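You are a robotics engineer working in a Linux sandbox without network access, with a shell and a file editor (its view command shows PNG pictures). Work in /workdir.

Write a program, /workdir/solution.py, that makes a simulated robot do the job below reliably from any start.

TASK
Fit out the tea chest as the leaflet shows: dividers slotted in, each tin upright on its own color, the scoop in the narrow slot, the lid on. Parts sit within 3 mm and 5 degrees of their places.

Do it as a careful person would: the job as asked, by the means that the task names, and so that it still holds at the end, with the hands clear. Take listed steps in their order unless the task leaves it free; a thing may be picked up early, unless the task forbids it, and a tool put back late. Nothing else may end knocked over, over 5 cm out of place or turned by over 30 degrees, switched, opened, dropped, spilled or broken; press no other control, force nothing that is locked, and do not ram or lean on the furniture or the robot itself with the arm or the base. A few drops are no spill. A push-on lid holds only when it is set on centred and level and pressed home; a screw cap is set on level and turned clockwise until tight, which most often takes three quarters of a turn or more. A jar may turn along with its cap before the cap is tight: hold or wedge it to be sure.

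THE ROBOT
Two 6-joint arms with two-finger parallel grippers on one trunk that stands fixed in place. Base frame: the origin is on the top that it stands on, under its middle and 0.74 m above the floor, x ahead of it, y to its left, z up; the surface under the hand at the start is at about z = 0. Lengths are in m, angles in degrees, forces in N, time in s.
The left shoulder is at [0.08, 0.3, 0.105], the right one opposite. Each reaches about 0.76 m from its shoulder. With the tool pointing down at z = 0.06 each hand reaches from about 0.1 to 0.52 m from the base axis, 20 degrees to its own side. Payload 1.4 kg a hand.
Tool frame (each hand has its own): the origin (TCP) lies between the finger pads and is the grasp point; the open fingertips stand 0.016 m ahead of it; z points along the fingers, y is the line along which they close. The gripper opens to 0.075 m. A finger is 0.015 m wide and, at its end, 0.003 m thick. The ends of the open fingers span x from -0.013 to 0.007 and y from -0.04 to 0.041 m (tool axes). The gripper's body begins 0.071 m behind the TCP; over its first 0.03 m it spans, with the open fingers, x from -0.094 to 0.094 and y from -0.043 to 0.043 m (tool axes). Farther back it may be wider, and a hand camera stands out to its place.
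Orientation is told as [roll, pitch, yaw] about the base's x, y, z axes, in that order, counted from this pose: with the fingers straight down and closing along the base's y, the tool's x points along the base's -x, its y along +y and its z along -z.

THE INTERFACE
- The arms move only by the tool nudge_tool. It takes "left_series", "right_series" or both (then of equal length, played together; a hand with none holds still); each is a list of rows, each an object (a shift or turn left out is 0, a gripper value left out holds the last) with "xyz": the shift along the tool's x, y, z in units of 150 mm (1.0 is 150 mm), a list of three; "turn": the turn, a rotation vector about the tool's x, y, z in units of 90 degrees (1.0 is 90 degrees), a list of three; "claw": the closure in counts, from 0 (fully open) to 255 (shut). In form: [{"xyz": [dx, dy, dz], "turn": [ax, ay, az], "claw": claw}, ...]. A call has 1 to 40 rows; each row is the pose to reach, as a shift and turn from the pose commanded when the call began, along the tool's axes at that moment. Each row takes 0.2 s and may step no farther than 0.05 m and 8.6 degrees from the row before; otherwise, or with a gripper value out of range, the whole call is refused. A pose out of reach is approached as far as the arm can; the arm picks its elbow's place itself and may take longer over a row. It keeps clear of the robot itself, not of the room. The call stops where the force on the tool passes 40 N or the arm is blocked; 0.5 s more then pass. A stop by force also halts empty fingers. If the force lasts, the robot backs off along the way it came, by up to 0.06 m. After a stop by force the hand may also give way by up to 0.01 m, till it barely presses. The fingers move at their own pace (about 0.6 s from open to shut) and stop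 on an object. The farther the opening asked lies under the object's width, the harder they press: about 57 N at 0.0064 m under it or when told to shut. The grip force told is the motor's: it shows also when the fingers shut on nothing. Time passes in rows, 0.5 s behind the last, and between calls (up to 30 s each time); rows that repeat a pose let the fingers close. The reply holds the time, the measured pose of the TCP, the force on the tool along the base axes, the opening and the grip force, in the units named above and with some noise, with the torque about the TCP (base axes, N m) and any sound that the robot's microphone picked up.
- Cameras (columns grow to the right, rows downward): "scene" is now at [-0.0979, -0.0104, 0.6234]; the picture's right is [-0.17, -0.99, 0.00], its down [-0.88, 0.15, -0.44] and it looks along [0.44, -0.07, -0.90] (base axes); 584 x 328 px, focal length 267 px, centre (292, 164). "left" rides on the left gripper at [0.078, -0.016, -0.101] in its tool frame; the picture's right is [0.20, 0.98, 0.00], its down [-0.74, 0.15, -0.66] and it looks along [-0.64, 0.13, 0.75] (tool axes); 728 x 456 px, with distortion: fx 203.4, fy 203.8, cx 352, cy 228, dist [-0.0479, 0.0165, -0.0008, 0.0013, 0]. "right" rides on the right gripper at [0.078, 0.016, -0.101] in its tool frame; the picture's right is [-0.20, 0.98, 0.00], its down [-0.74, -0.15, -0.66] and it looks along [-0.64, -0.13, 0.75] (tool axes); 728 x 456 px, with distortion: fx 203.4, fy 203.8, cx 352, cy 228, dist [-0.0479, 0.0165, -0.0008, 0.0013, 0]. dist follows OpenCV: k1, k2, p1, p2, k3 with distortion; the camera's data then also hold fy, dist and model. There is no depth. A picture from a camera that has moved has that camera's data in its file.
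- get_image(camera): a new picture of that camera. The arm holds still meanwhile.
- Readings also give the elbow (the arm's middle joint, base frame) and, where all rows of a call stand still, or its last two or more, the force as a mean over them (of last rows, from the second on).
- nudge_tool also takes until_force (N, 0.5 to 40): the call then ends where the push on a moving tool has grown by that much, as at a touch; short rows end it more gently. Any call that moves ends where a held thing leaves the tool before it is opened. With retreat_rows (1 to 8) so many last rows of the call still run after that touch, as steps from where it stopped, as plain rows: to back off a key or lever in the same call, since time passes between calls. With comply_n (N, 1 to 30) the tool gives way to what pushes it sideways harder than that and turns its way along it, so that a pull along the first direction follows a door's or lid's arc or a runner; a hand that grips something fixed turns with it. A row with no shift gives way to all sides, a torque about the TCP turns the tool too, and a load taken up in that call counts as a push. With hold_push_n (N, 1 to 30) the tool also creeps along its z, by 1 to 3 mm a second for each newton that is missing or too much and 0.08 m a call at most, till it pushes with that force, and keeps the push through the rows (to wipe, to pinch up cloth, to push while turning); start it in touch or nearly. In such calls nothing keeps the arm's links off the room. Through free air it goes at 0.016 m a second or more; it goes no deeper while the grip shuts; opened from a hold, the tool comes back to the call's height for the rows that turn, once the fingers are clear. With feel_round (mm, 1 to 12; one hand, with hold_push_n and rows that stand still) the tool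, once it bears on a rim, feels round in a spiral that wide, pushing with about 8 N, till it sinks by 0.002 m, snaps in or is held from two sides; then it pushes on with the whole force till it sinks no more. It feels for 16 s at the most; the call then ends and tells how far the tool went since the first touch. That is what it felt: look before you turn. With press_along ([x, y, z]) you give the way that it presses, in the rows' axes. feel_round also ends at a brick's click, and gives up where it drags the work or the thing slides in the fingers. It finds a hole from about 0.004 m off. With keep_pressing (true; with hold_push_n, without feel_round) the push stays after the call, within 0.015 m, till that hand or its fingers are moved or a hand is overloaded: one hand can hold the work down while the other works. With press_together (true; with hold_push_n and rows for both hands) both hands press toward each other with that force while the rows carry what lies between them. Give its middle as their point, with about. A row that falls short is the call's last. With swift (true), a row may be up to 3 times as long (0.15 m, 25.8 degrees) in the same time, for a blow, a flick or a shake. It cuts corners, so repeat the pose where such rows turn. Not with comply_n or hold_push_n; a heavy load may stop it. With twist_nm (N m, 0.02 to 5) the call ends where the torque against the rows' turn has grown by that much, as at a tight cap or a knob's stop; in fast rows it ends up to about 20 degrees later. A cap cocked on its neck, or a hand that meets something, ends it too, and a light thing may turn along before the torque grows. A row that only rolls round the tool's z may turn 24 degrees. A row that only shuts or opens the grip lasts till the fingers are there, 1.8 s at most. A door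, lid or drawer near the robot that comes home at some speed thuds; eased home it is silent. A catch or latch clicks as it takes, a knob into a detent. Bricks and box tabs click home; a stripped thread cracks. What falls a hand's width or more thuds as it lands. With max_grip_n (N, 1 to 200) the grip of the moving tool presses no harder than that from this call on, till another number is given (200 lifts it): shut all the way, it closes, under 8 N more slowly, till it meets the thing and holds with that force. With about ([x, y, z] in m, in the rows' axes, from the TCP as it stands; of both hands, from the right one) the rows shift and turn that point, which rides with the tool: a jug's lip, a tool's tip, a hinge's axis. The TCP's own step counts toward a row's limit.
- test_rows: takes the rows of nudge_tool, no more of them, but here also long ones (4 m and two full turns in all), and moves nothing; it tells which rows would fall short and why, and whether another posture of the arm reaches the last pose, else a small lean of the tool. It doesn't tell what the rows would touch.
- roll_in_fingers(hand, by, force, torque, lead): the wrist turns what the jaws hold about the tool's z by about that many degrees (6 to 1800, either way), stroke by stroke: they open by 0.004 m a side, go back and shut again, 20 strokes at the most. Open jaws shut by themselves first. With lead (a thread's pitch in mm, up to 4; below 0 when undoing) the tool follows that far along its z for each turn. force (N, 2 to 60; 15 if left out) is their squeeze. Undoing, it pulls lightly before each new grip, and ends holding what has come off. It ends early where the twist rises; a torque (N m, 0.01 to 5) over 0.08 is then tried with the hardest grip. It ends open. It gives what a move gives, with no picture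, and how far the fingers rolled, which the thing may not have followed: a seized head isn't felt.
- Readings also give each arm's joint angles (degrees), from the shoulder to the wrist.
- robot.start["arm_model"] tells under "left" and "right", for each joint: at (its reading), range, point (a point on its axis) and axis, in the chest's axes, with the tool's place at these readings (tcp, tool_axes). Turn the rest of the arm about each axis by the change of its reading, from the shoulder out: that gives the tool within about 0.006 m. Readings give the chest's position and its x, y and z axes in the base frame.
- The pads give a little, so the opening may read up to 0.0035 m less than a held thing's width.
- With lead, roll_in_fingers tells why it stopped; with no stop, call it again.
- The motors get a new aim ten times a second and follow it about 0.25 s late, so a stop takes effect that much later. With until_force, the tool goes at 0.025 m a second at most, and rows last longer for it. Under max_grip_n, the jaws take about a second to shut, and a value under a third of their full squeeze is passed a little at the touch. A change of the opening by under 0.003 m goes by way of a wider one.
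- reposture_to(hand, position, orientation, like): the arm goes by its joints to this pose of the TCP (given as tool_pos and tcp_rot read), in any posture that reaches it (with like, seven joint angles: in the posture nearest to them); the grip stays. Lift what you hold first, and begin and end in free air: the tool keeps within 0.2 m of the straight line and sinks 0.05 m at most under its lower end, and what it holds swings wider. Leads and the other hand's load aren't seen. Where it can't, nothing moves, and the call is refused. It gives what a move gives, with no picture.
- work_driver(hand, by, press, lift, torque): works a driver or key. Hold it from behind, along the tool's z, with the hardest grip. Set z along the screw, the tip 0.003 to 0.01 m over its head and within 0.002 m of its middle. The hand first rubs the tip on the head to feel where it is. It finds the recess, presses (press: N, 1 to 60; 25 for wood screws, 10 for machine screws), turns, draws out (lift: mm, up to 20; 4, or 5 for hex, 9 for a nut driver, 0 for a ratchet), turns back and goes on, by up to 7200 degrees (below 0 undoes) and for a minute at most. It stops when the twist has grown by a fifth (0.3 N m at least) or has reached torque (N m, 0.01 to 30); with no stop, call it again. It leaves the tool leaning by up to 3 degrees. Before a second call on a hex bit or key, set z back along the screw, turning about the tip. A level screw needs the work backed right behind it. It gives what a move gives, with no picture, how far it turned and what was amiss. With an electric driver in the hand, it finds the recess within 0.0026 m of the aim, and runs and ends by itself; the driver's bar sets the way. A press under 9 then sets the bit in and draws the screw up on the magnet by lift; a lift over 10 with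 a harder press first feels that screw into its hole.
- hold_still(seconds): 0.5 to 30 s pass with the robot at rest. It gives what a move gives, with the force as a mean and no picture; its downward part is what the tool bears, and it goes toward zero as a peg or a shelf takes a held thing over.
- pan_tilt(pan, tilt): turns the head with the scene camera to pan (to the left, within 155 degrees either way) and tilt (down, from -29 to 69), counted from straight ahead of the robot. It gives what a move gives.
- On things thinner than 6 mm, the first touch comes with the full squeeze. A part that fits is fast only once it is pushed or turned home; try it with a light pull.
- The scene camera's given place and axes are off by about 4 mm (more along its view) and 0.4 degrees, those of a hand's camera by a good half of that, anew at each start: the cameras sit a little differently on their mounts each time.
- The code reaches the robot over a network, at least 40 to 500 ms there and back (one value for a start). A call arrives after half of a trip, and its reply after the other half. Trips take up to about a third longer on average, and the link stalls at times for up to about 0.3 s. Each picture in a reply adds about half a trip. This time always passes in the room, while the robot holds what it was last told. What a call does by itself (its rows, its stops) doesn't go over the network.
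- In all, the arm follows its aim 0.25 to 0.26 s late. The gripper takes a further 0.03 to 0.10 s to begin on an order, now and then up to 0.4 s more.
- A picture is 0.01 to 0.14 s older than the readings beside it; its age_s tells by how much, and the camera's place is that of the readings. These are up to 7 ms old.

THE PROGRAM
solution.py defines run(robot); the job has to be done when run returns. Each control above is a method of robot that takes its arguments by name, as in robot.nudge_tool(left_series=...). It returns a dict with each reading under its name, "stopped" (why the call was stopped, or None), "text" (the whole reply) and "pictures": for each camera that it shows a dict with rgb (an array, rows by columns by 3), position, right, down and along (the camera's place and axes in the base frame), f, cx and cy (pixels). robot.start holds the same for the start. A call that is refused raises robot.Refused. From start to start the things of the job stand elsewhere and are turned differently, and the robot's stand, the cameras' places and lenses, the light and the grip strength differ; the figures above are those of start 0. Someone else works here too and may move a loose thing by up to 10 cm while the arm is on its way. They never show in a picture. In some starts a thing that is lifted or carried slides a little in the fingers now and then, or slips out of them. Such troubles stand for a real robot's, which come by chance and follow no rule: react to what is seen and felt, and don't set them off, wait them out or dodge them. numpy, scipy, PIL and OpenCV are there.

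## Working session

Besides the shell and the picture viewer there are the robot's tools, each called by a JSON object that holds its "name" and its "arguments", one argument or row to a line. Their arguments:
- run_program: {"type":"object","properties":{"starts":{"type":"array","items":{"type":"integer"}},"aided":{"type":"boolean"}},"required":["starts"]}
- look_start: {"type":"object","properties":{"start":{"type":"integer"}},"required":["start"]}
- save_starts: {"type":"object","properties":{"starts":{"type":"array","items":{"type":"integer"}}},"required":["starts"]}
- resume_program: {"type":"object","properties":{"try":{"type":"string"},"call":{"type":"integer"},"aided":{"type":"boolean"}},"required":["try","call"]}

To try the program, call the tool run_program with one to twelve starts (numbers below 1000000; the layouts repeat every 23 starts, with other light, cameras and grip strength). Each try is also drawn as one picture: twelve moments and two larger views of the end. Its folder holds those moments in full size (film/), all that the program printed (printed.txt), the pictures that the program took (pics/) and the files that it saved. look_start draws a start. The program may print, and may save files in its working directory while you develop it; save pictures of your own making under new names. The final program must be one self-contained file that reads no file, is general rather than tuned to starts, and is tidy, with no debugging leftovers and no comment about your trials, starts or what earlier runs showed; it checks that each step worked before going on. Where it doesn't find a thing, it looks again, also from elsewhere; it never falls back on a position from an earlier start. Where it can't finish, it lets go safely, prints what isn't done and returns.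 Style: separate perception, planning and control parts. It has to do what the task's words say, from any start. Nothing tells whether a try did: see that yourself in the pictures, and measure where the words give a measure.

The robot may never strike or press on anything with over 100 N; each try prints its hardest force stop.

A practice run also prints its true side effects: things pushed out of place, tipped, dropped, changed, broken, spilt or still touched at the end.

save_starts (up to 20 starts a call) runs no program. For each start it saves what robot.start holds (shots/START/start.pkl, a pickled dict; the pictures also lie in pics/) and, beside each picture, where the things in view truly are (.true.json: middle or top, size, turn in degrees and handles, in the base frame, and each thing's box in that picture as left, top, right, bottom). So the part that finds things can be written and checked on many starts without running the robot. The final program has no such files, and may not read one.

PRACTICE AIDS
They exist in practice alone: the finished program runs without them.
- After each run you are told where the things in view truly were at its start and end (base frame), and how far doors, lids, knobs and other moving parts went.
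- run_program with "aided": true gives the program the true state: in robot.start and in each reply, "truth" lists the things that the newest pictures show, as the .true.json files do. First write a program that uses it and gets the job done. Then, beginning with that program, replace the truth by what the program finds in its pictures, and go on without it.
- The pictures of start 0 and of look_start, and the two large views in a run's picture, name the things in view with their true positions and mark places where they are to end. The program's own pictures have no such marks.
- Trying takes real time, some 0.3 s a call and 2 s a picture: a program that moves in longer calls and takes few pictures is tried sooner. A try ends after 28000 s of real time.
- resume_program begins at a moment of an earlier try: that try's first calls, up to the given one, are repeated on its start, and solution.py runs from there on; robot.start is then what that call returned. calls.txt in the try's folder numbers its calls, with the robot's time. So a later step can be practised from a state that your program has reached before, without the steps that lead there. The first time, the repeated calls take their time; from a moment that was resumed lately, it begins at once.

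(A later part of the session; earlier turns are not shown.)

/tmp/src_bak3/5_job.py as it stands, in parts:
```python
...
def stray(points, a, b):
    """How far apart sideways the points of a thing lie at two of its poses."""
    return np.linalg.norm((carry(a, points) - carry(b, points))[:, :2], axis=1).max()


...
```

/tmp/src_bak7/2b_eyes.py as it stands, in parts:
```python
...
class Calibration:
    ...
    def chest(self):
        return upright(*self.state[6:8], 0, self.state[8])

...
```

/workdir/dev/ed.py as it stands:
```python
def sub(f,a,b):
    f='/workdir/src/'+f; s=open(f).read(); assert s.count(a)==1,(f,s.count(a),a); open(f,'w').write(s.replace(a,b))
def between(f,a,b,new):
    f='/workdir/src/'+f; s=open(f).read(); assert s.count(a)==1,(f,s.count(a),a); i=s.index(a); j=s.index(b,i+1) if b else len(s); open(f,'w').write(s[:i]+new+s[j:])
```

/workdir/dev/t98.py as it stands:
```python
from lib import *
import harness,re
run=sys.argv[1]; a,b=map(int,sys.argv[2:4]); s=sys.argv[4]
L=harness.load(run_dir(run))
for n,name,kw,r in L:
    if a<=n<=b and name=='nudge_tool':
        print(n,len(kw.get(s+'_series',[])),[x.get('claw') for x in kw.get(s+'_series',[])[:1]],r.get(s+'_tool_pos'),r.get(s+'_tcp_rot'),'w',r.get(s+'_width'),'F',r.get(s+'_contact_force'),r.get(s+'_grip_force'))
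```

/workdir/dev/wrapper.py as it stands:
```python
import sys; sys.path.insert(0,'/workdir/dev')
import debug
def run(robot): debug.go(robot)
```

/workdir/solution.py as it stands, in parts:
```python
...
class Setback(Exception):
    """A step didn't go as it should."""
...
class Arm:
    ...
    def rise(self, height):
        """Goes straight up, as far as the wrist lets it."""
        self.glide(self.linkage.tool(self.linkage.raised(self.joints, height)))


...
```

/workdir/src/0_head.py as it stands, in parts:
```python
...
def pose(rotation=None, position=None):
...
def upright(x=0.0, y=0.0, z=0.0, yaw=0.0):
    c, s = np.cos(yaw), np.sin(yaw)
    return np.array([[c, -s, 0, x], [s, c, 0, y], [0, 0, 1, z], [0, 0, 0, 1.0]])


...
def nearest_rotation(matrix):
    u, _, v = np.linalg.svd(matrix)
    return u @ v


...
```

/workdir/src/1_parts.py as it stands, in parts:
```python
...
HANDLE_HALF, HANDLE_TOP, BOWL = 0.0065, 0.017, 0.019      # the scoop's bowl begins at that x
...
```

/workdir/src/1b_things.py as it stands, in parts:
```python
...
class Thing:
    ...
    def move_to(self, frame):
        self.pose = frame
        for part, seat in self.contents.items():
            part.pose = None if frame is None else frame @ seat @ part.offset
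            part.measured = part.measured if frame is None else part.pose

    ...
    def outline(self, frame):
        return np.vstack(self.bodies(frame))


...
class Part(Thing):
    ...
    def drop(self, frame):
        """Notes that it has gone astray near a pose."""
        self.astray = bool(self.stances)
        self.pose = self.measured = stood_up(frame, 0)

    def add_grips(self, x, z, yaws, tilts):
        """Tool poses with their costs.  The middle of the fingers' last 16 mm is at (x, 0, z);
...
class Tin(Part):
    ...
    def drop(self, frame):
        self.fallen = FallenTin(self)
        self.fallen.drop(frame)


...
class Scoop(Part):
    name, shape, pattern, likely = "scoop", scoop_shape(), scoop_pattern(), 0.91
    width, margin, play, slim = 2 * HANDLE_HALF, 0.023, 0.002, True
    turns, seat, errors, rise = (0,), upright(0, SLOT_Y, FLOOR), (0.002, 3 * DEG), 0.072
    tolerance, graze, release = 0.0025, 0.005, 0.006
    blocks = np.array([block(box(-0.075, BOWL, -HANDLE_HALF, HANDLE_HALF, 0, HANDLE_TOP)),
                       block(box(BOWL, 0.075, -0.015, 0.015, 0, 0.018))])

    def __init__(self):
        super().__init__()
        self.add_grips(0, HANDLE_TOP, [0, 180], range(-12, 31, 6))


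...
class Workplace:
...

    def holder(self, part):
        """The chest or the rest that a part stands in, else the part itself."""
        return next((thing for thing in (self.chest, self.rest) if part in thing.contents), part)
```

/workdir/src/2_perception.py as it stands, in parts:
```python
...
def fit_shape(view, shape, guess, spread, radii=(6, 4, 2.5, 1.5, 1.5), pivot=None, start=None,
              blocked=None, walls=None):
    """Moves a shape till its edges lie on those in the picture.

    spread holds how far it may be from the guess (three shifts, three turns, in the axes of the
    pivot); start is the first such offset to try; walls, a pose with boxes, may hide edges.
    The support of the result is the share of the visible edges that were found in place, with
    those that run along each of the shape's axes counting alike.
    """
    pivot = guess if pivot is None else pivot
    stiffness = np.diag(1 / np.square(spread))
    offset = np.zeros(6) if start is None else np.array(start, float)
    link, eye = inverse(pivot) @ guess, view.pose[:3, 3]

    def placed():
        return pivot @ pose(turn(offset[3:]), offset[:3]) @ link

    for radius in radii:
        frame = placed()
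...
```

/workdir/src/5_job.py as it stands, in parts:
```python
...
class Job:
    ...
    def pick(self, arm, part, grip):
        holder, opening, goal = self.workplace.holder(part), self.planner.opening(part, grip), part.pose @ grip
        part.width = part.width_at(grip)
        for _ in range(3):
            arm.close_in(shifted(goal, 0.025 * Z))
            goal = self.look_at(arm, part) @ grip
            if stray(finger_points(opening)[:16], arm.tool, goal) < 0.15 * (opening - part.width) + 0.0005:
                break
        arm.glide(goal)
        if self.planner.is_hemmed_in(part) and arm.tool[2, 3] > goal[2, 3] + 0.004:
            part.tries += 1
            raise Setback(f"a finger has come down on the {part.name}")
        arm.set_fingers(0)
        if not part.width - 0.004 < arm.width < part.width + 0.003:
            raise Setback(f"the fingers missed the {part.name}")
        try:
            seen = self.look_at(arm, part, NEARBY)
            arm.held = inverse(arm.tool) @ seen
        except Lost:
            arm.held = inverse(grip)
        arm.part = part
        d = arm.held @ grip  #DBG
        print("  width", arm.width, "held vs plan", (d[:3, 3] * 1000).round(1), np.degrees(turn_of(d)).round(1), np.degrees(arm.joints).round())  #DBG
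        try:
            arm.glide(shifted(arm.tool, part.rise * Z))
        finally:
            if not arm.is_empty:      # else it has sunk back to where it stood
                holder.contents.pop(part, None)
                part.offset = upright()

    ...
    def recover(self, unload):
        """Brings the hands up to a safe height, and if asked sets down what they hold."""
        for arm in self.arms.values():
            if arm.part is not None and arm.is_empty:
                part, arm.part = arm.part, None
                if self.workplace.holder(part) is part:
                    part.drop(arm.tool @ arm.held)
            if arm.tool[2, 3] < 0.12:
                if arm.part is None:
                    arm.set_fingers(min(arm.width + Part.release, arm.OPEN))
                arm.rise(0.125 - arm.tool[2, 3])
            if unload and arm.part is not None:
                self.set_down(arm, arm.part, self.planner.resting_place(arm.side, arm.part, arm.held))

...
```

```bash
cd /workdir/dev; cat > /tmp/e.py <<'E'
from ed import *
sub('1b_things.py','0.0025, 0.005, 0.006\n','0.0025, 0.005, 0.0055\n')
sub('1b_things.py','self.add_grips(0, HANDLE_TOP, [0, 180]','self.add_grips(0, HANDLE_TOP - 0.001, [0, 180]')
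sub('2_perception.py','''    pivot = guess if pivot is None else pivot
''','''    guess = pose(nearest_rotation(guess[:3, :3]), guess[:3, 3])      # lest rounding errors pile up
    pivot = guess if pivot is None else pivot
''')
sub('1b_things.py','''    def holder(self, part):
''','''    def note_slip(self, part, frame):
        """A divider or the scoop that slips out right over its seat drops into it."""
        if isinstance(part, (Divider, Scoop)) and self.chest.pose is not None:
            for seat in (part.seat @ upright(yaw=yaw) for yaw in part.turns):
                if stray(part.outline(upright()), self.chest.pose @ seat, frame) < 0.005:
                    self.chest.contents[part] = seat
                    self.chest.move_to(self.chest.pose)
        if self.holder(part) is part:
            part.drop(frame)

    def holder(self, part):
''')
sub('5_job.py','''                if self.workplace.holder(part) is part:
                    part.drop(arm.tool @ arm.held)
''','''                if self.workplace.holder(part) is part:
                    self.workplace.note_slip(part, arm.tool @ arm.held)
''')
E
PYTHONPATH=.:$PYTHONPATH python3 /tmp/e.py; cat exp_drop.py; cat t98.py >/dev/null; python3 t98.py 056_start320 59 98 left
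```

```text
"""practice only: opens the fingers in mid-carry, to try the recovery"""
from lib import *
import lib
def inject(job,spy,kinds,seed,times=1):
    rng=np.random.default_rng(seed); done={}; state={'carry':False}
    plain=spy.nudge_tool
    def nudge_tool(**kw):
        a=next(a for a in job.arms.values() if a.name+'_series' in kw); rows=kw[a.name+'_series']
        if isinstance(a.part,kinds) and done.get(a.part.name,0)<times and len(rows)>12 and state['carry']:
            done[a.part.name]=done.get(a.part.name,0)+1
            k=int(rng.integers(3,max(4,min(12,len(rows)-9)))); n=len(rows); rows=[dict(r) for r in rows[:k+4]]
            rows[k]['claw']=int(255*(1-(a.part.width+0.008)/0.075)); rows[k+3]['claw']=255
            r=plain(**{a.name+'_series':rows}); r['stopped']='injected drop'
            print('  INJECT',a.part.name,'row',k,'of',n,r[a.name+'_tool_pos']); return r
        return plain(**kw)
    spy.nudge_tool=nudge_tool
    f0=Arm.follow
    def follow(self,*a,**k):
        state['carry']=True
        try: return f0(self,*a,**k)
        finally: state['carry']=False
    Arm.follow=follow
def seed_of(robot): return int(abs(robot.start['left_tool_pos'][0]*1e6+robot.start['right_joint angles'][3]*10))
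def tins(robot):
    job=Job(robot); w=job.workplace
    inject(job,robot,(Tin,),seed_of(robot))
    job.find([job.chest,w.lid,w.rest,*w.tins,w.scoop])
    for t in w.tins:
        print('==',t.name)
        try: job.fit_in(t)
        except Setback as e: print('Stopped',e); job.withdraw()
    job.withdraw()
def whole(robot):
    """the whole job, with one tin dropped and the first survey for the lid made wrong"""
    job=Job(robot); w=job.workplace; rng=np.random.default_rng(seed_of(robot))
    victim=w.tins[int(rng.integers(6))]
    class Kind(type):
        def __instancecheck__(c,x): return x is victim
    inject(job,robot,Kind('K',(),{}),seed_of(robot))
    a=rng.uniform(0,2*np.pi); bias=(0.008*np.cos(a),0.008*np.sin(a),rng.normal()*2)
    s0=Eyes.survey; done=[]
    def survey(self,arm,view):
        s0(self,arm,view)
        if not done: done.append(1); arm.survey=arm.survey[0],arm.survey[1]@upright(*bias[:2],0,bias[2]*DEG); print('  INJECT bias',np.round(bias,3))
    Eyes.survey=survey
    job.run()

def inject_near(job,spy,victims,rng,reach=(0.0,0.125)):
    """opens the fingers where the carried victim passes over or by the chest"""
    state={'carry':False}; plain=spy.nudge_tool
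    def nudge_tool(**kw):
        a=next(a for a in job.arms.values() if a.name+'_series' in kw); rows=kw[a.name+'_series']
        if a.part in victims and len(rows)>10 and state['carry']:
            T=a.nominal.tool(a.aim); P=carry(T,0.15*np.array([r['xyz'] for r in rows])); L=carry(inverse(job.chest.pose),P)
            lo,hi=(0.05,0.2) if isinstance(a.part,Lid) else reach
            d=np.abs(L[:,:2]).max(1); ok=np.flatnonzero((d>=lo)&(d<hi)&(np.arange(len(rows))<len(rows)-5)&(np.arange(len(rows))>1))
            if len(ok):
                victims.remove(a.part); k=int(rng.choice(ok)); n=len(rows); rows=[dict(r) for r in rows[:k+4]]
                rows[k]['claw']=int(255*(1-(a.part.width+0.008)/0.075)); rows[k+3]['claw']=255
                r=plain(**{a.name+'_series':rows}); r['stopped']='injected drop'
                print('  INJECT',a.part.name,'row',k,'of',n,L[k]); return r
        return plain(**kw)
    spy.nudge_tool=nudge_tool
    f0=Arm.follow
    def follow(self,*a,**k):
        state['carry']=True
        try: return f0(self,*a,**k)
        finally: state['carry']=False
    Arm.follow=follow
def collect(robot):
    job=Job(robot); w=job.workplace; rng=np.random.default_rng(seed_of(robot)); victims=[]
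    inject_near(job,robot,victims,rng)
    job.find([job.chest,w.lid,w.rest,*w.tins,w.scoop])
    order=list(w.tins); k=int(rng.integers(0,4))
    if rng.random()<0.6: order.insert(k+int(rng.integers(0,2)),order.pop(3))
    for p in w.dividers+order[:k]: print('==',p.name); job.fit_in(p)
    for p in order[k:k+3]+[w.lid]:
        print('==',p.name); victims.append(p)
        try:
            for _ in range(6):
                if isinstance(p,Lid) and any(a.part is p for a in job.arms.values()):
                    a=next(a for a in job.arms.values() if a.part is p); tool=job.planner.seat_options(a.side,p,inverse(a.held)[None])[0].tool
                    job.travel(a,a.linkage.raised(a.linkage.posture(tool),0.07)); break
                if isinstance(p,Lid):
                    leg=job.planner.next_leg(p); a=job.arms[leg.side]; g=inverse(p.pose)@leg.start; job.approach(a,p,g); job.pick(a,p,g)
                elif job.advance(p): break
        except Setback as e:
            print('  SETBACK',e); job.recover(False)
        q=p.fallen or p
        if not q.astray: continue
        for i in range(4):
            try:
                q.refuted=[q.pose]*(i*2); side,tool=job.planner.lookout(q); a=job.arms[side]
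                job.travel(a,a.linkage.posture(shifted(tool,0.02*Z)) if a.linkage.leeway(a.linkage.posture(shifted(tool,0.02*Z)))>3*DEG and i==3 else a.linkage.posture(tool),0.06)
                v=job.eyes.hand_view(a); print('  LOOK',v.name,q.name)
            except Setback as e: print('  SETBACK',e); job.recover(False)
        q.refuted=[]
        # a rough obstacle for what follows
        for t in robot_truth(robot):
            if t['name']==p.name.replace(' tin',' tea tin'): q.pose=q.measured=upright(*t['centre'][:2],max(0,t['centre'][2]-0.0235))
    for a in job.arms.values(): job.park(a)
    v=job.eyes.scene_view(0); print('  SCENE',v.name)
def robot_truth(spy): return load('.')[-1][3].get('truth') or []

def near(robot):
    """the whole job with a tin let fall by or over the chest, another one on the way, and at times the lid"""
    job=Job(robot); w=job.workplace; rng=np.random.default_rng(seed_of(robot)); i,j=rng.choice(6,2,replace=False)
    victims=[w.tins[i]]+([w.lid] if rng.random()<0.5 else [])
    inject_near(job,robot,victims,rng)
    class Kind(type):
        def __instancecheck__(c,x): return x is w.tins[j]
    inject(job,robot,Kind('K',(),{}),seed_of(robot))
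    job.run()
59 9 [190] [0.1928, 0.166, 0.1034] [3.1, 1.6, 35.1] w 0.019 F [-0.2, -0.9, 2.1] 0.0
61 9 [None] [0.1928, 0.1675, 0.057] [3.2, 1.8, 35.9] w 0.019 F [-4.0, 0.6, -0.4] 0.0
63 8 [None] [0.1942, 0.1667, 0.0584] [2.7, 1.5, 35.5] w 0.019 F [-1.4, -0.9, 1.4] 0.1
65 6 [None] [0.1892, 0.1681, 0.0388] [3.3, 2.9, 35.2] w 0.0187 F [2.1, 4.0, 23.4] 0.1
66 2 [178] [0.1908, 0.1662, 0.0368] [2.6, 2.9, 34.9] w 0.0213 F [2.2, 0.6, 19.3] 0.1
67 14 [None] [0.1921, 0.1653, 0.1271] [1.8, 2.6, 34.6] w 0.0227 F [-2.4, 1.6, -2.2] 0.1
68 9 [190] [0.1938, 0.1667, 0.1039] [3.0, 1.9, 35.4] w 0.0187 F [-1.2, 1.1, 0.1] 0.1
70 9 [None] [0.1957, 0.1655, 0.0568] [3.0, 1.6, 34.4] w 0.0187 F [-1.0, 0.3, 1.0] 0.0
72 6 [None] [0.1917, 0.1675, 0.0386] [3.4, 2.7, 34.1] w 0.0185 F [3.7, 2.7, 24.3] 0.1
73 2 [178] [0.1909, 0.1678, 0.0386] [3.2, 3.1, 34.2] w 0.0213 F [2.6, 3.0, 24.8] 0.1
74 14 [None] [0.1926, 0.167, 0.1266] [2.2, 2.9, 34.1] w 0.0225 F [-2.5, 0.4, -3.0] 0.1
75 11 [190] [0.1962, 0.1666, 0.1029] [3.1, -4.6, 34.1] w 0.0195 F [1.0, 0.5, 2.5] 0.1
77 9 [None] [0.1956, 0.1663, 0.0565] [2.8, -4.2, 33.5] w 0.0195 F [-0.5, -3.1, 2.0] 0.1
79 6 [None] [0.1919, 0.1682, 0.0381] [3.6, -3.5, 33.1] w 0.019 F [0.0, 2.9, 25.9] 0.1
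80 2 [177] [0.1935, 0.1661, 0.0367] [2.7, -3.6, 33.1] w 0.0215 F [1.4, 2.2, 18.4] 0.2
81 14 [None] [0.1955, 0.1648, 0.126] [2.0, -3.9, 32.7] w 0.023 F [-1.3, 1.5, -2.7] 0.0
82 9 [190] [0.1971, 0.1659, 0.1029] [3.0, -4.6, 33.7] w 0.019 F [0.3, -0.2, 1.8] 0.1
84 9 [None] [0.1978, 0.1661, 0.0573] [2.6, -4.1, 31.3] w 0.019 F [-0.4, -1.4, 3.0] 0.1
86 6 [None] [0.1936, 0.1677, 0.0374] [3.1, -3.3, 30.9] w 0.0187 F [2.4, 3.6, 25.6] 0.1
87 2 [178] [0.1931, 0.1682, 0.0375] [3.2, -3.1, 30.4] w 0.0213 F [3.9, 2.7, 24.4] 0.0
88 14 [None] [0.195, 0.1676, 0.1241] [2.3, -3.3, 30.3] w 0.0227 F [-0.3, 0.0, -2.8] 0.0
89 31 [190] [0.2034, 0.169, 0.1025] [-3.4, 5.5, -149.0] w 0.0187 F [-1.2, -0.8, 1.9] 0.1
91 9 [None] [0.2069, 0.1679, 0.056] [-3.1, 6.2, -150.3] w 0.0187 F [-1.4, -0.2, 2.6] 0.0
93 8 [None] [0.206, 0.1663, 0.0571] [-3.0, 6.4, -150.3] w 0.0187 F [0.6, -2.4, 0.9] 0.0
95 6 [None] [0.2046, 0.1679, 0.0354] [-3.5, 6.7, -150.4] w 0.0175 F [-2.7, -0.9, 16.0] 0.0
96 2 [255] [0.2055, 0.1678, 0.0349] [-3.2, 6.6, -150.3] w 0.013 F [-3.3, -2.4, 13.1] 45.4
98 12 [None] [0.2064, 0.1668, 0.1072] [-2.3, 6.5, -150.6] w 0.013 F [1.0, -0.4, -2.9] 45.8
```

```bash
cd /workdir/dev; cat > /tmp/e.py <<'E'
from ed import *
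sub('5_job.py','''            part.tries += 1
            raise Setback(f"a finger has come down on the {part.name}")
''','''            part.tries += 1
            arm.rise(0.025)
            raise Setback(f"the fingers don't get round the {part.name}")
''')
E
PYTHONPATH=.:$PYTHONPATH python3 /tmp/e.py; python3 lint.py | tail -2; cp wrapper.py ../solution.py
```

```text
prints [(2555, 'print(f"While withdrawing, {error}.")'), (2568, 'print(f"Stopped, as {error}.")'), (2571, 'print(f"Not in place: {\', \'.join(part.name for part in self.to_do())}.")')]
2576 lines
```

{"name": "run_program", "arguments": {
  "starts": [340,341,342,343,344,345,346,347,348,349,350,351]
}}

```text
start 340: the program ran to its end; ended at 599 s after 283 calls; force stops 0; side effects: none; picture: runs/057_start340/film.png
truly, at the start (base frame, m): tea chest middle [0.36, 0.035, 0.023], turned -103.0 degrees; long divider middle [0.205, -0.154, 0.027], turned -93.0 degrees; short divider middle [0.169, -0.152, 0.027], turned -93.0 degrees; short divider middle [0.133, -0.15, 0.027], turned -93.0 degrees; red tea tin middle [0.369, 0.255, 0.03], turned 52.0 degrees; green tea tin middle [0.538, 0.311, 0.03], turned 2.0 degrees; blue tea tin middle [0.158, -0.041, 0.03], turned 3.0 degrees; yellow tea tin middle [0.324, 0.38, 0.03], turned -47.0 degrees; purple tea tin middle [0.134, 0.133, 0.03], turned -6.0 degrees; black tea tin middle [0.447, 0.268, 0.03], turned -176.0 degrees; tea scoop middle [0.24, 0.224, 0.009], turned -176.0 degrees; tea chest lid middle [0.404, -0.221, 0.032], turned -86.0 degrees; large tier middle [0.42, 0.52, 0.017], turned -90.0 degrees; small tier middle [0.255, 0.51, 0.017], turned -90.0 degrees; divider rest middle [0.169, -0.152,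 0.01], turned -93.0 degrees; candelabra arm middle [0.349, -0.616, 0.051], turned 0.0 degrees
truly, at the end (base frame, m): tea chest middle [0.356, 0.035, 0.023], turned -103.0 degrees; long divider middle [0.378, 0.03, 0.027], turned -103.0 degrees; short divider middle [0.384, 0.058, 0.027], turned -13.0 degrees; short divider middle [0.372, 0.003, 0.027], turned -13.0 degrees; red tea tin middle [0.418, 0.08, 0.038], turned -7.0 degrees; green tea tin middle [0.406, 0.025, 0.038], turned -57.0 degrees; blue tea tin middle [0.392, -0.033, 0.038], turned -56.0 degrees; yellow tea tin middle [0.364, 0.093, 0.038], turned 164.0 degrees; purple tea tin middle [0.351, 0.036, 0.038], turned -79.0 degrees; black tea tin middle [0.337, -0.019, 0.038], turned 142.0 degrees; tea scoop middle [0.299, 0.048, 0.017], turned -103.0 degrees; tea chest lid middle [0.356, 0.036, 0.07], turned -103.0 degrees

start 341: the program ran to its end; ended at 753 s after 331 calls; force stops 0; side effects: none; picture: runs/057_start341/film.png
truly, at the start (base frame, m): tea chest middle [0.269, -0.192, 0.023], turned -174.0 degrees; long divider middle [0.199, -0.416, 0.027], turned -56.0 degrees; short divider middle [0.139, -0.457, 0.027], turned -56.0 degrees; red tea tin middle [0.397, 0.042, 0.03], turned -27.0 degrees; green tea tin middle [0.308, -0.018, 0.03], turned -63.0 degrees; blue tea tin middle [0.318, 0.177, 0.03], turned -10.0 degrees; yellow tea tin middle [0.611, 0.105, 0.03], turned 162.0 degrees; purple tea tin middle [0.15, -0.022, 0.03], turned 178.0 degrees; black tea tin middle [0.405, 0.207, 0.03], turned -175.0 degrees; tea scoop middle [0.455, -0.23, 0.009], turned -76.0 degrees; tea chest lid middle [0.405, -0.469, 0.032], turned -90.0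 degrees; large tier middle [0.42, 0.32, 0.017], turned -90.0 degrees; small tier middle [0.255, 0.31, 0.017], turned -90.0 degrees; crown middle [0.275, 0.415, 0.011], turned -90.0 degrees; medium tier middle [0.44, 0.485, 0.017], turned -90.0 degrees; leaflet middle [0.619, -0.18, 0.133], turned -90.0 degrees
truly, at the end (base frame, m): tea chest middle [0.27, -0.19, 0.023], turned -174.0 degrees; long divider middle [0.272, -0.212, 0.027], turned 6.0 degrees; short divider middle [0.3, -0.209, 0.027], turned 96.0 degrees; short divider middle [0.244, -0.215, 0.027], turned 96.0 degrees; red tea tin middle [0.331, -0.233, 0.038], turned -20.0 degrees; green tea tin middle [0.277, -0.24, 0.038], turned -162.0 degrees; blue tea tin middle [0.218, -0.247, 0.038], turned -19.0 degrees; yellow tea tin middle [0.325, -0.177, 0.038], turned 19.0 degrees; purple tea tin middle [0.269, -0.184, 0.038], turned 151.0 degrees; black tea tin middle [0.212, -0.19, 0.038], turned 162.0 degrees; tea scoop middle [0.263, -0.132, 0.017], turned -173.0 degrees; tea chest lid middle [0.27, -0.189, 0.07], turned 6.0 degrees

start 342: the program ran to its end; ended at 1671 s after 554 calls; force stops 0; side effects: none; picture: runs/057_start342/film.png
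truly, at the start (base frame, m): tea chest middle [0.229, -0.32, 0.023], turned -4.0 degrees; long divider middle [0.217, -0.542, 0.027], turned -113.0 degrees; short divider middle [0.184, -0.527, 0.027], turned -113.0 degrees; short divider middle [0.151, -0.513, 0.027], turned -113.0 degrees; red tea tin middle [0.169, -0.139, 0.03], turned -11.0 degrees; green tea tin middle [0.571, 0.0, 0.03], turned -114.0 degrees; blue tea tin middle [0.303, -0.094, 0.03], turned 63.0 degrees; yellow tea tin middle [0.389, -0.007, 0.03], turned -93.0 degrees; purple tea tin middle [0.075, -0.148, 0.03], turned 147.0 degrees; black tea tin middle [0.386, -0.361, 0.03], turned -6.0 degrees; tea scoop middle [0.232, 0.084, 0.009], turned -19.0 degrees; tea chest lid middle [0.435, -0.631, 0.032], turned -79.0 degrees; large tier middle [0.42, 0.22, 0.017], turned -90.0 degrees; medium tier middle [0.44, 0.385, 0.017], turned -90.0 degrees; crown middle [0.275, 0.315, 0.011], turned -90.0 degrees; small tier middle [0.255, 0.21, 0.017], turned -90.0 degrees
truly, at the end (base frame, m): tea chest middle [0.229, -0.319, 0.023], turned -3.0 degrees; long divider middle [0.23, -0.296, 0.027], turned -3.0 degrees; short divider middle [0.202, -0.295, 0.027], turned 87.0 degrees; short divider middle [0.258, -0.298, 0.027], turned 87.0 degrees; red tea tin middle [0.175, -0.264, 0.038], turned -104.0 degrees; green tea tin middle [0.232, -0.268, 0.038], turned 151.0 degrees; blue tea tin middle [0.288, -0.271, 0.038], turned 43.0 degrees; yellow tea tin middle [0.172, -0.321, 0.038], turned -95.0 degrees; purple tea tin middle [0.23, -0.325, 0.038], turned -37.0 degrees; black tea tin middle [0.285, -0.328, 0.038], turned -40.0 degrees; tea chest lid middle [0.228, -0.319, 0.07],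 turned -3.0 degrees

start 343: the program ran to its end; ended at 995 s after 429 calls; force stops 0; side effects: none; picture: runs/057_start343/film.png
truly, at the start (base frame, m): tea chest middle [0.223, 0.115, 0.023], turned -144.0 degrees; long divider middle [0.289, -0.158, 0.027], turned -86.0 degrees; short divider middle [0.253, -0.161, 0.027], turned -86.0 degrees; short divider middle [0.217, -0.164, 0.027], turned -86.0 degrees; red tea tin middle [0.333, 0.489, 0.03], turned -109.0 degrees; green tea tin middle [0.359, 0.327, 0.03], turned -158.0 degrees; blue tea tin middle [0.223, 0.338, 0.03], turned 135.0 degrees; yellow tea tin middle [0.463, 0.316, 0.03], turned -127.0 degrees; purple tea tin middle [0.418, 0.417, 0.03], turned -91.0 degrees; black tea tin middle [0.433, 0.08, 0.03], turned 172.0 degrees; tea chest lid middle [0.467, -0.223, 0.032], turned -14.0 degrees; candelabra arm middle [0.349, -0.516, 0.051], turned 0.0 degrees; divider rest middle [0.253, -0.161, 0.01], turned -86.0 degrees; leaflet middle [0.619, 0.12, 0.133], turned -90.0 degrees; candelabra arm middle [0.349, -0.563, 0.051], turned 0.0 degrees; candelabra arm middle [0.349, -0.61, 0.051], turned 0.0 degrees
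truly, at the end (base frame, m): tea chest middle [0.209, 0.121, 0.023], turned -143.0 degrees; long divider middle [0.222, 0.103, 0.027], turned -143.0 degrees; short divider middle [0.245, 0.12, 0.027], turned 127.0 degrees; short divider middle [0.199, 0.086, 0.027], turned -53.0 degrees; red tea tin middle [0.284, 0.115, 0.038], turned -74.0 degrees; green tea tin middle [0.239, 0.081, 0.038], turned 73.0 degrees; blue tea tin middle [0.194, 0.047, 0.038], turned 36.0 degrees; yellow tea tin middle [0.251, 0.16, 0.038], turned -179.0 degrees; purple tea tin middle [0.204, 0.126, 0.038], turned -143.0 degrees; black tea tin middle [0.16, 0.093, 0.038], turned 149.0 degrees; tea scoop middle [0.175, 0.166, 0.017], turned -143.0 degrees; tea chest lid middle [0.209, 0.122, 0.07], turned 37.0 degrees

start 344: the program ran to its end; ended at 807 s after 340 calls; force stops 0; side effects: none; picture: runs/057_start344/film.png
truly, at the start (base frame, m): tea chest middle [0.35, -0.281, 0.023], turned 7.0 degrees; long divider middle [0.165, -0.489, 0.027], turned -66.0 degrees; short divider middle [0.132, -0.503, 0.027], turned -66.0 degrees; short divider middle [0.099, -0.518, 0.027], turned -66.0 degrees; red tea tin middle [0.16, -0.289, 0.03], turned 76.0 degrees; green tea tin middle [0.513, -0.005, 0.03], turned -128.0 degrees; blue tea tin middle [0.419, -0.023, 0.03], turned 84.0 degrees; yellow tea tin middle [0.23, -0.096, 0.03], turned 1.0 degrees; purple tea tin middle [0.132, -0.133, 0.03], turned -23.0 degrees; black tea tin middle [0.406, -0.129, 0.03], turned 147.0 degrees; tea scoop middle [0.253, 0.039, 0.009], turned 2.0 degrees; tea chest lid middle [0.416, -0.528, 0.032], turned -90.0 degrees; large tier middle [0.42, 0.22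, 0.017], turned -90.0 degrees; medium tier middle [0.44, 0.385, 0.017], turned -90.0 degrees; crown middle [0.275, 0.315, 0.011], turned -90.0 degrees; small tier middle [0.255, 0.21, 0.017], turned -90.0 degrees
truly, at the end (base frame, m): tea chest middle [0.354, -0.276, 0.023], turned 9.0 degrees; long divider middle [0.351, -0.255, 0.027], turned 9.0 degrees; short divider middle [0.323, -0.26, 0.027], turned 99.0 degrees; short divider middle [0.379, -0.25, 0.027], turned 99.0 degrees; red tea tin middle [0.29, -0.236, 0.038], turned 69.0 degrees; green tea tin middle [0.347, -0.228, 0.038], turned 150.0 degrees; blue tea tin middle [0.402, -0.217, 0.038], turned 5.0 degrees; black tea tin middle [0.412, -0.274, 0.038], turned 81.0 degrees; tea chest lid middle [0.354, -0.277, 0.07], turned 9.0 degrees; divider rest middle [0.132, -0.503, 0.01], turned -66.0 degrees

start 345: the program ran to its end; ended at 802 s after 305 calls; force stops 0; side effects: none; picture: runs/057_start345/film.png
truly, at the start (base frame, m): tea chest middle [0.235, -0.176, 0.023], turned 91.0 degrees; long divider middle [0.226, -0.417, 0.027], turned -87.0 degrees; short divider middle [0.19, -0.419, 0.027], turned -87.0 degrees; short divider middle [0.154, -0.421, 0.027], turned -87.0 degrees; red tea tin middle [0.317, -0.002, 0.03], turned -50.0 degrees; green tea tin middle [0.071, 0.092, 0.03], turned -37.0 degrees; blue tea tin middle [0.302, 0.17, 0.03], turned -17.0 degrees; yellow tea tin middle [0.427, 0.166, 0.03], turned 22.0 degrees; purple tea tin middle [0.067, -0.091, 0.03], turned 161.0 degrees; black tea tin middle [0.403, -0.082, 0.03], turned 121.0 degrees; tea scoop middle [0.215, 0.107, 0.009], turned 108.0 degrees; tea chest lid middle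 [0.37, -0.385, 0.032], turned -90.0 degrees; large tier middle [0.37, 0.37, 0.017], turned -90.0 degrees; small tier middle [0.205, 0.36, 0.017], turned -90.0 degrees; leaflet middle [0.569, -0.13, 0.133], turned -90.0 degrees; medium tier middle [0.39, 0.535, 0.017], turned -90.0 degrees
truly, at the end (base frame, m): tea chest middle [0.236, -0.176, 0.023], turned 91.0 degrees; long divider middle [0.214, -0.176, 0.027], turned 91.0 degrees; short divider middle [0.214, -0.205, 0.027], turned 1.0 degrees; short divider middle [0.213, -0.148, 0.027], turned 1.0 degrees; red tea tin middle [0.186, -0.234, 0.038], turned -20.0 degrees; green tea tin middle [0.186, -0.177, 0.038], turned 53.0 degrees; blue tea tin middle [0.184, -0.119, 0.038], turned -48.0 degrees; yellow tea tin middle [0.242, -0.232, 0.038], turned 23.0 degrees; purple tea tin middle [0.242, -0.176, 0.038], turned 56.0 degrees; black tea tin middle [0.24, -0.119, 0.038], turned 137.0 degrees; tea scoop middle [0.294, -0.176, 0.017], turned 91.0 degrees; tea chest lid middle [0.237, -0.176, 0.07], turned -89.0 degrees

start 346: the program ran to its end; ended at 442 s after 161 calls; force stops 0; side effects: none; picture: runs/057_start346/film.png
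truly, at the start (base frame, m): tea chest middle [0.378, 0.193, 0.023], turned -163.0 degrees; long divider middle [0.2, -0.03, 0.027], turned -83.0 degrees; short divider middle [0.164, -0.035, 0.027], turned -83.0 degrees; short divider middle [0.128, -0.039, 0.027], turned -83.0 degrees; red tea tin middle [0.193, 0.261, 0.03], turned -175.0 degrees; green tea tin middle [0.379, 0.578, 0.03], turned 77.0 degrees; blue tea tin middle [0.342, 0.44, 0.03], turned -100.0 degrees; yellow tea tin middle [0.599, 0.603, 0.03], turned -95.0 degrees; purple tea tin middle [0.218, 0.432, 0.03], turned -173.0 degrees; black tea tin middle [0.439, 0.371, 0.03], turned 112.0 degrees; tea scoop middle [0.134, 0.517, 0.009], turned 4.0 degrees; tea chest lid middle [0.491, -0.091, 0.032], turned -90.0 degrees; candelabra arm middle [0.349, -0.416, 0.051], turned 0.0 degrees; candelabra arm middle [0.349, -0.463, 0.051], turned 0.0 degrees; small tier middle [0.255, 0.71, 0.017], turned -90.0 degrees; candelabra arm middle [0.349, -0.51, 0.051], turned 0.0 degrees
truly, at the end (base frame, m): tea chest middle [0.38, 0.19, 0.023], turned -163.0 degrees; long divider middle [0.387, 0.169, 0.027], turned 17.0 degrees; short divider middle [0.414, 0.178, 0.027], turned -73.0 degrees; short divider middle [0.36, 0.161, 0.027], turned -73.0 degrees; red tea tin middle [0.142, 0.328, 0.03], turned -167.0 degrees; green tea tin middle [0.395, 0.143, 0.038], turned 4.0 degrees; blue tea tin middle [0.341, 0.126, 0.038], turned -174.0 degrees; yellow tea tin middle [0.599, 0.603, 0.03], turned -95.0 degrees; purple tea tin middle [0.218, 0.432, 0.03], turned -173.0 degrees; black tea tin middle [0.439, 0.371, 0.03], turned 112.0 degrees; tea scoop middle [0.134, 0.517, 0.009], turned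 4.0 degrees; tea chest lid middle [0.491, -0.091, 0.032], turned -90.0 degrees

start 347: the program ran to its end; ended at 909 s after 382 calls; force stops 0; side effects: none; picture: runs/057_start347/film.png
truly, at the start (base frame, m): tea chest middle [0.301, -0.272, 0.023], turned 6.0 degrees; long divider middle [0.221, -0.479, 0.027], turned -102.0 degrees; short divider middle [0.186, -0.471, 0.027], turned -102.0 degrees; short divider middle [0.151, -0.464, 0.027], turned -102.0 degrees; red tea tin middle [0.078, -0.075, 0.03], turned 157.0 degrees; green tea tin middle [0.313, -0.038, 0.03], turned -91.0 degrees; blue tea tin middle [0.522, 0.077, 0.03], turned 152.0 degrees; yellow tea tin middle [0.454, -0.053, 0.03], turned 106.0 degrees; purple tea tin middle [0.202, 0.062, 0.03], turned -4.0 degrees; black tea tin middle [0.131, -0.162, 0.03], turned -162.0 degrees; tea scoop middle [0.27, -0.116, 0.009], turned -166.0 degrees; tea chest lid middle [0.407, -0.564, 0.032], turned -84.0 degrees; large tier middle [0.42, 0.22, 0.017], turned -90.0 degrees; medium tier middle [0.44, 0.385, 0.017], turned -90.0 degrees; crown middle [0.275, 0.315, 0.011], turned -90.0 degrees; small tier middle [0.255, 0.21, 0.017], turned -90.0 degrees
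truly, at the end (base frame, m): tea chest middle [0.303, -0.27, 0.023], turned 6.0 degrees; long divider middle [0.3, -0.248, 0.027], turned 6.0 degrees; short divider middle [0.328, -0.245, 0.027], turned 96.0 degrees; green tea tin middle [0.296, -0.22, 0.038], turned -85.0 degrees; blue tea tin middle [0.352, -0.213, 0.038], turned 79.0 degrees; yellow tea tin middle [0.247, -0.282, 0.038], turned 172.0 degrees; tea scoop middle [0.31, -0.327, 0.017], turned 7.0 degrees; tea chest lid middle [0.302, -0.271, 0.07], turned 6.0 degrees

start 348: the program ran to its end; ended at 676 s after 303 calls; force stops 0; side effects: none; picture: runs/057_start348/film.png
truly, at the start (base frame, m): tea chest middle [0.232, -0.177, 0.023], turned 107.0 degrees; long divider middle [0.225, -0.432, 0.027], turned -124.0 degrees; short divider middle [0.195, -0.412, 0.027], turned -124.0 degrees; short divider middle [0.165, -0.391, 0.027], turned -124.0 degrees; red tea tin middle [0.424, -0.193, 0.03], turned 46.0 degrees; green tea tin middle [0.439, -0.111, 0.03], turned -178.0 degrees; blue tea tin middle [0.267, 0.0, 0.03], turned 43.0 degrees; yellow tea tin middle [0.418, 0.175, 0.03], turned 69.0 degrees; purple tea tin middle [0.372, 0.091, 0.03], turned 124.0 degrees; black tea tin middle [0.189, -0.019, 0.03], turned 175.0 degrees; tea scoop middle [0.092, 0.088, 0.009], turned 2.0 degrees; tea chest lid middle [0.439, -0.53, 0.032], turned -151.0 degrees; large tier middle [0.42, 0.32, 0.017], turned -90.0 degrees; small tier middle [0.255, 0.31, 0.017], turned -90.0 degrees; divider rest middle [0.195, -0.412, 0.01], turned -124.0 degrees; crown middle [0.275, 0.415, 0.011], turned -90.0 degrees
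truly, at the end (base frame, m): tea chest middle [0.233, -0.177, 0.023], turned 107.0 degrees; long divider middle [0.212, -0.183, 0.027], turned 107.0 degrees; short divider middle [0.22, -0.211, 0.027], turned -163.0 degrees; short divider middle [0.204, -0.156, 0.027], turned 17.0 degrees; red tea tin middle [0.201, -0.246, 0.038], turned 2.0 degrees; green tea tin middle [0.185, -0.192, 0.038], turned 123.0 degrees; blue tea tin middle [0.168, -0.137, 0.038], turned 59.0 degrees; yellow tea tin middle [0.255, -0.229, 0.038], turned -36.0 degrees; purple tea tin middle [0.238, -0.175, 0.038], turned 140.0 degrees; black tea tin middle [0.223, -0.121, 0.038], turned -169.0 degrees; tea chest lid middle [0.234, -0.178, 0.07], turned -73.0 degrees

start 349: the program ran to its end; ended at 722 s after 309 calls; force stops 0; side effects: none; picture: runs/057_start349/film.png
truly, at the start (base frame, m): tea chest middle [0.333, 0.134, 0.023], turned -67.0 degrees; long divider middle [0.228, -0.149, 0.027], turned -62.0 degrees; short divider middle [0.196, -0.166, 0.027], turned -62.0 degrees; short divider middle [0.165, -0.183, 0.027], turned -62.0 degrees; red tea tin middle [0.415, 0.348, 0.03], turned -58.0 degrees; green tea tin middle [0.609, 0.429, 0.03], turned 130.0 degrees; blue tea tin middle [0.068, 0.098, 0.03], turned -91.0 degrees; yellow tea tin middle [0.187, 0.435, 0.03], turned -153.0 degrees; purple tea tin middle [0.15, 0.165, 0.03], turned -46.0 degrees; black tea tin middle [0.372, -0.079, 0.03], turned -105.0 degrees; tea scoop middle [0.298, 0.385, 0.009], turned -49.0 degrees; tea chest lid middle [0.416, -0.255, 0.032], turned -86.0 degrees; candelabra arm middle [0.349, -0.516, 0.051], turned 0.0 degrees; leaflet middle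 [0.612, 0.126, 0.133], turned -88.0 degrees; divider rest middle [0.196, -0.166, 0.01], turned -62.0 degrees; candelabra arm middle [0.349, -0.563, 0.051], turned 0.0 degrees
truly, at the end (base frame, m): tea chest middle [0.336, 0.135, 0.023], turned -67.0 degrees; tea chest lid middle [0.335, 0.135, 0.07], turned -67.0 degrees

start 350: the program ran to its end; ended at 603 s after 314 calls; force stops 0; side effects: none; picture: runs/057_start350/film.png
truly, at the start (base frame, m): tea chest middle [0.275, 0.008, 0.023], turned 172.0 degrees; long divider middle [0.246, -0.233, 0.027], turned -98.0 degrees; short divider middle [0.21, -0.228, 0.027], turned -98.0 degrees; short divider middle [0.175, -0.223, 0.027], turned -98.0 degrees; red tea tin middle [0.404, 0.284, 0.03], turned 77.0 degrees; green tea tin middle [0.496, 0.354, 0.03], turned 1.0 degrees; blue tea tin middle [0.437, -0.026, 0.03], turned 153.0 degrees; yellow tea tin middle [0.527, 0.282, 0.03], turned -6.0 degrees; purple tea tin middle [0.356, 0.181, 0.03], turned -25.0 degrees; black tea tin middle [0.158, 0.183, 0.03], turned 100.0 degrees; tea scoop middle [0.25, 0.207, 0.009], turned -71.0 degrees; tea chest lid middle [0.406, -0.251, 0.032], turned -89.0 degrees; divider rest middle [0.21, -0.228, 0.01], turned -98.0 degrees; large tier middle [0.42, 0.52, 0.017], turned -90.0 degrees; small tier middle [0.255, 0.51, 0.017], turned -90.0 degrees; candelabra arm middle [0.349, -0.616, 0.051], turned 0.0 degrees
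truly, at the end (base frame, m): tea chest middle [0.275, 0.01, 0.023], turned 173.0 degrees; long divider middle [0.272, -0.011, 0.027], turned 173.0 degrees; short divider middle [0.301, -0.015, 0.027], turned -97.0 degrees; short divider middle [0.244, -0.008, 0.027], turned -98.0 degrees; red tea tin middle [0.325, -0.046, 0.038], turned 24.0 degrees; green tea tin middle [0.27, -0.041, 0.038], turned -51.0 degrees; blue tea tin middle [0.212, -0.033, 0.038], turned 160.0 degrees; yellow tea tin middle [0.333, 0.01, 0.038], turned -88.0 degrees; purple tea tin middle [0.276, 0.017, 0.038], turned -47.0 degrees; black tea tin middle [0.22, 0.025, 0.038], turned 32.0 degrees; tea scoop middle [0.283, 0.068, 0.017], turned 173.0 degrees; tea chest lid middle [0.276, 0.011, 0.07], turned -7.0 degrees

start 351: the program ran to its end; ended at 997 s after 365 calls; force stops 0; side effects: none; picture: runs/057_start351/film.png
truly, at the start (base frame, m): tea chest middle [0.296, -0.174, 0.023], turned -100.0 degrees; long divider middle [0.284, -0.458, 0.027], turned -54.0 degrees; short divider middle [0.254, -0.479, 0.027], turned -54.0 degrees; short divider middle [0.225, -0.5, 0.027], turned -54.0 degrees; red tea tin middle [0.356, 0.025, 0.03], turned -106.0 degrees; green tea tin middle [0.513, 0.118, 0.03], turned -136.0 degrees; blue tea tin middle [0.103, -0.078, 0.03], turned 104.0 degrees; yellow tea tin middle [0.423, 0.124, 0.03], turned 57.0 degrees; purple tea tin middle [0.443, -0.041, 0.03], turned -94.0 degrees; black tea tin middle [0.256, 0.009, 0.03], turned -23.0 degrees; tea scoop middle [0.073, 0.105, 0.009], turned 26.0 degrees; tea chest lid middle [0.485, -0.531, 0.032], turned -35.0 degrees; large tier middle [0.42,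 0.32, 0.017], turned -90.0 degrees; small tier middle [0.255, 0.31, 0.017], turned -90.0 degrees; crown middle [0.275, 0.415, 0.011], turned -90.0 degrees; medium tier middle [0.44, 0.485, 0.017], turned -90.0 degrees
truly, at the end (base frame, m): tea chest middle [0.299, -0.173, 0.023], turned -100.0 degrees; long divider middle [0.321, -0.177, 0.027], turned 80.0 degrees; short divider middle [0.326, -0.149, 0.027], turned -10.0 degrees; red tea tin middle [0.359, -0.125, 0.038], turned 139.0 degrees; green tea tin middle [0.349, -0.183, 0.038], turned 155.0 degrees; blue tea tin middle [0.339, -0.238, 0.038], turned 64.0 degrees; yellow tea tin middle [0.302, -0.117, 0.038], turned 30.0 degrees; purple tea tin middle [0.293, -0.171, 0.038], turned 106.0 degrees; tea scoop middle [0.241, -0.163, 0.017], turned -100.0 degrees; tea chest lid middle [0.299, -0.172, 0.07], turned 80.0 degrees
```

```bash
cd /workdir; cp dev/baseline_052.py solution.py; cd runs; for r in 057_*; do echo "## $r $(grep -c SETBACK $r/trace.txt) $(grep 'real time' $r/trace.txt) scoop: $(awk '/== scoop/{s=1} /== lid/{s=0} s&&/PLACED/' $r/trace.txt | sed -E 's/ +/ /g' | cut -c8-30 | tr '\n' ' ')"; grep -E "SETBACK|Traceback|Error|Stopped|Not in|RESTART|While" $r/trace.txt | cut -c1-110 | uniq -c | head -12; done; awk '/== red tin/{s=1} s' 057_start346/trace.txt | cut -c1-170 | head -70
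```

```text
## 057_start340 0 real time 836 scoop:  [ 0.27 -0.16 -0.08] [- 
## 057_start341 0 real time 1030 scoop:  [ 0.19 0.62 -0.07] [-0 
## 057_start342 3 real time 1857 scoop:  [-0.16 -0.08 0.01] [ 0 
      1   SETBACK a place is out of the left arm's reach
      1   SETBACK the yellow tin isn't where it was
      1   SETBACK a place is out of the left arm's reach
## 057_start343 1 real time 1309 scoop:  [0.21 1.49 0.02] [0.03 
      1   SETBACK the first short divider doesn't go in
## 057_start344 1 real time 1022 scoop: 
      1   SETBACK the right arm was stopped: out of reach
## 057_start345 0 real time 1079 scoop:  [-1.31 0.31 -0.14] [-0 
## 057_start346 7 real time 664 scoop: 
      7   SETBACK the left arm was stopped: out of reach
      1 Stopped, as the left arm was stopped: out of reach.
      1 Not in place: red tin, black tin, purple tin, yellow tin, scoop, lid.
## 057_start347 4 real time 1118 scoop:  [ 0.94 0.83 -0.03] [0. 
      1   SETBACK the left arm was stopped: stopped in row 8 (left hand): the held thing left the tool; the commanded 
      1   SETBACK the left arm was stopped: stopped in row 9 (left hand): the held thing left the tool; the commanded 
      1   SETBACK the right arm was stopped: stopped in row 10 (right hand): the held thing left the tool; the command
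      1   SETBACK the fallen black tin isn't where it was
## 057_start348 1 real time 979 scoop:  [-0.37 0.11 0.04] [0.1 
      1   SETBACK the right arm was stopped: stopped in row 8 (right hand): the held thing left the tool; the commande
## 057_start349 0 real time 1003 scoop:  [-0.29 -0.11 -0.1 ] [  
## 057_start350 0 real time 826 scoop:  [-0.08 -0.65 -0.03] [0 
## 057_start351 0 real time 1238 scoop:  [-0.17 -0.16 -0.14] [  
== red tin
  plan red tin 1  1.72
    [136] red tin r0 sup 0.00 n 0 d [0. 0. 0.] [0. 0. 0.]
    [136] red tin r0.04 sup 0.00 n 0 d [0. 0. 0.] [0. 0. 0.]
    [136] red tin r0.13 sup 1.00 n 31 d [-53.6  64.2  -1.9] [-0.1 -1.1  0. ]
  plan red tin 1 relay 10.05
  !! 137 left hand out of reach, approached as far as the arm can: row 7 (row 7: the arm would meet the robot's body; short by 0.005 m and 2.0 degrees)
  SETBACK the left arm was stopped: out of reach
  !! 139 left hand out of reach, approached as far as the arm can: row 1 (row 1: the arm would meet the robot's body; short by 0.005 m and 1.0 degrees)
  SETBACK the left arm was stopped: out of reach
  plan red tin 1 relay 10.66
  !! 143 left hand out of reach, approached as far as the arm can: row 20 (row 20: the arm would meet the robot's body; short by 0.013 m and 0.0 degrees)
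  SETBACK the left arm was stopped: out of reach
  !! 145 left hand out of reach, approached as far as the arm can: row 2 (row 2: the arm would meet the robot's body; short by 0.004 m and 1.0 degrees)
  SETBACK the left arm was stopped: out of reach
  plan red tin 1  16.46
  !! 149 left hand out of reach, approached as far as the arm can: row 20 (row 20: the arm would meet the robot's body; short by 0.015 m and 0.0 degrees)
  SETBACK the left arm was stopped: out of reach
  plan red tin 1 relay 18.66
  !! 153 left hand out of reach, approached as far as the arm can: row 19 (row 19: the arm would meet the robot's body; short by 0.014 m and 0.0 degrees)
  SETBACK the left arm was stopped: out of reach
  plan red tin 1  20.46
  !! 157 left hand out of reach, approached as far as the arm can: row 20 (row 20: the arm would meet the robot's body; short by 0.014 m and 0.0 degrees)
  SETBACK the left arm was stopped: out of reach
Stopped, as the left arm was stopped: out of reach.
   CLIPPED [0.  0.  0.  0.5 0.  0. ]
   CLIPPED [0.  0.  0.  1.8 0.  0. ]
Not in place: red tin, black tin, purple tin, yellow tin, scoop, lid.
real time 664
```

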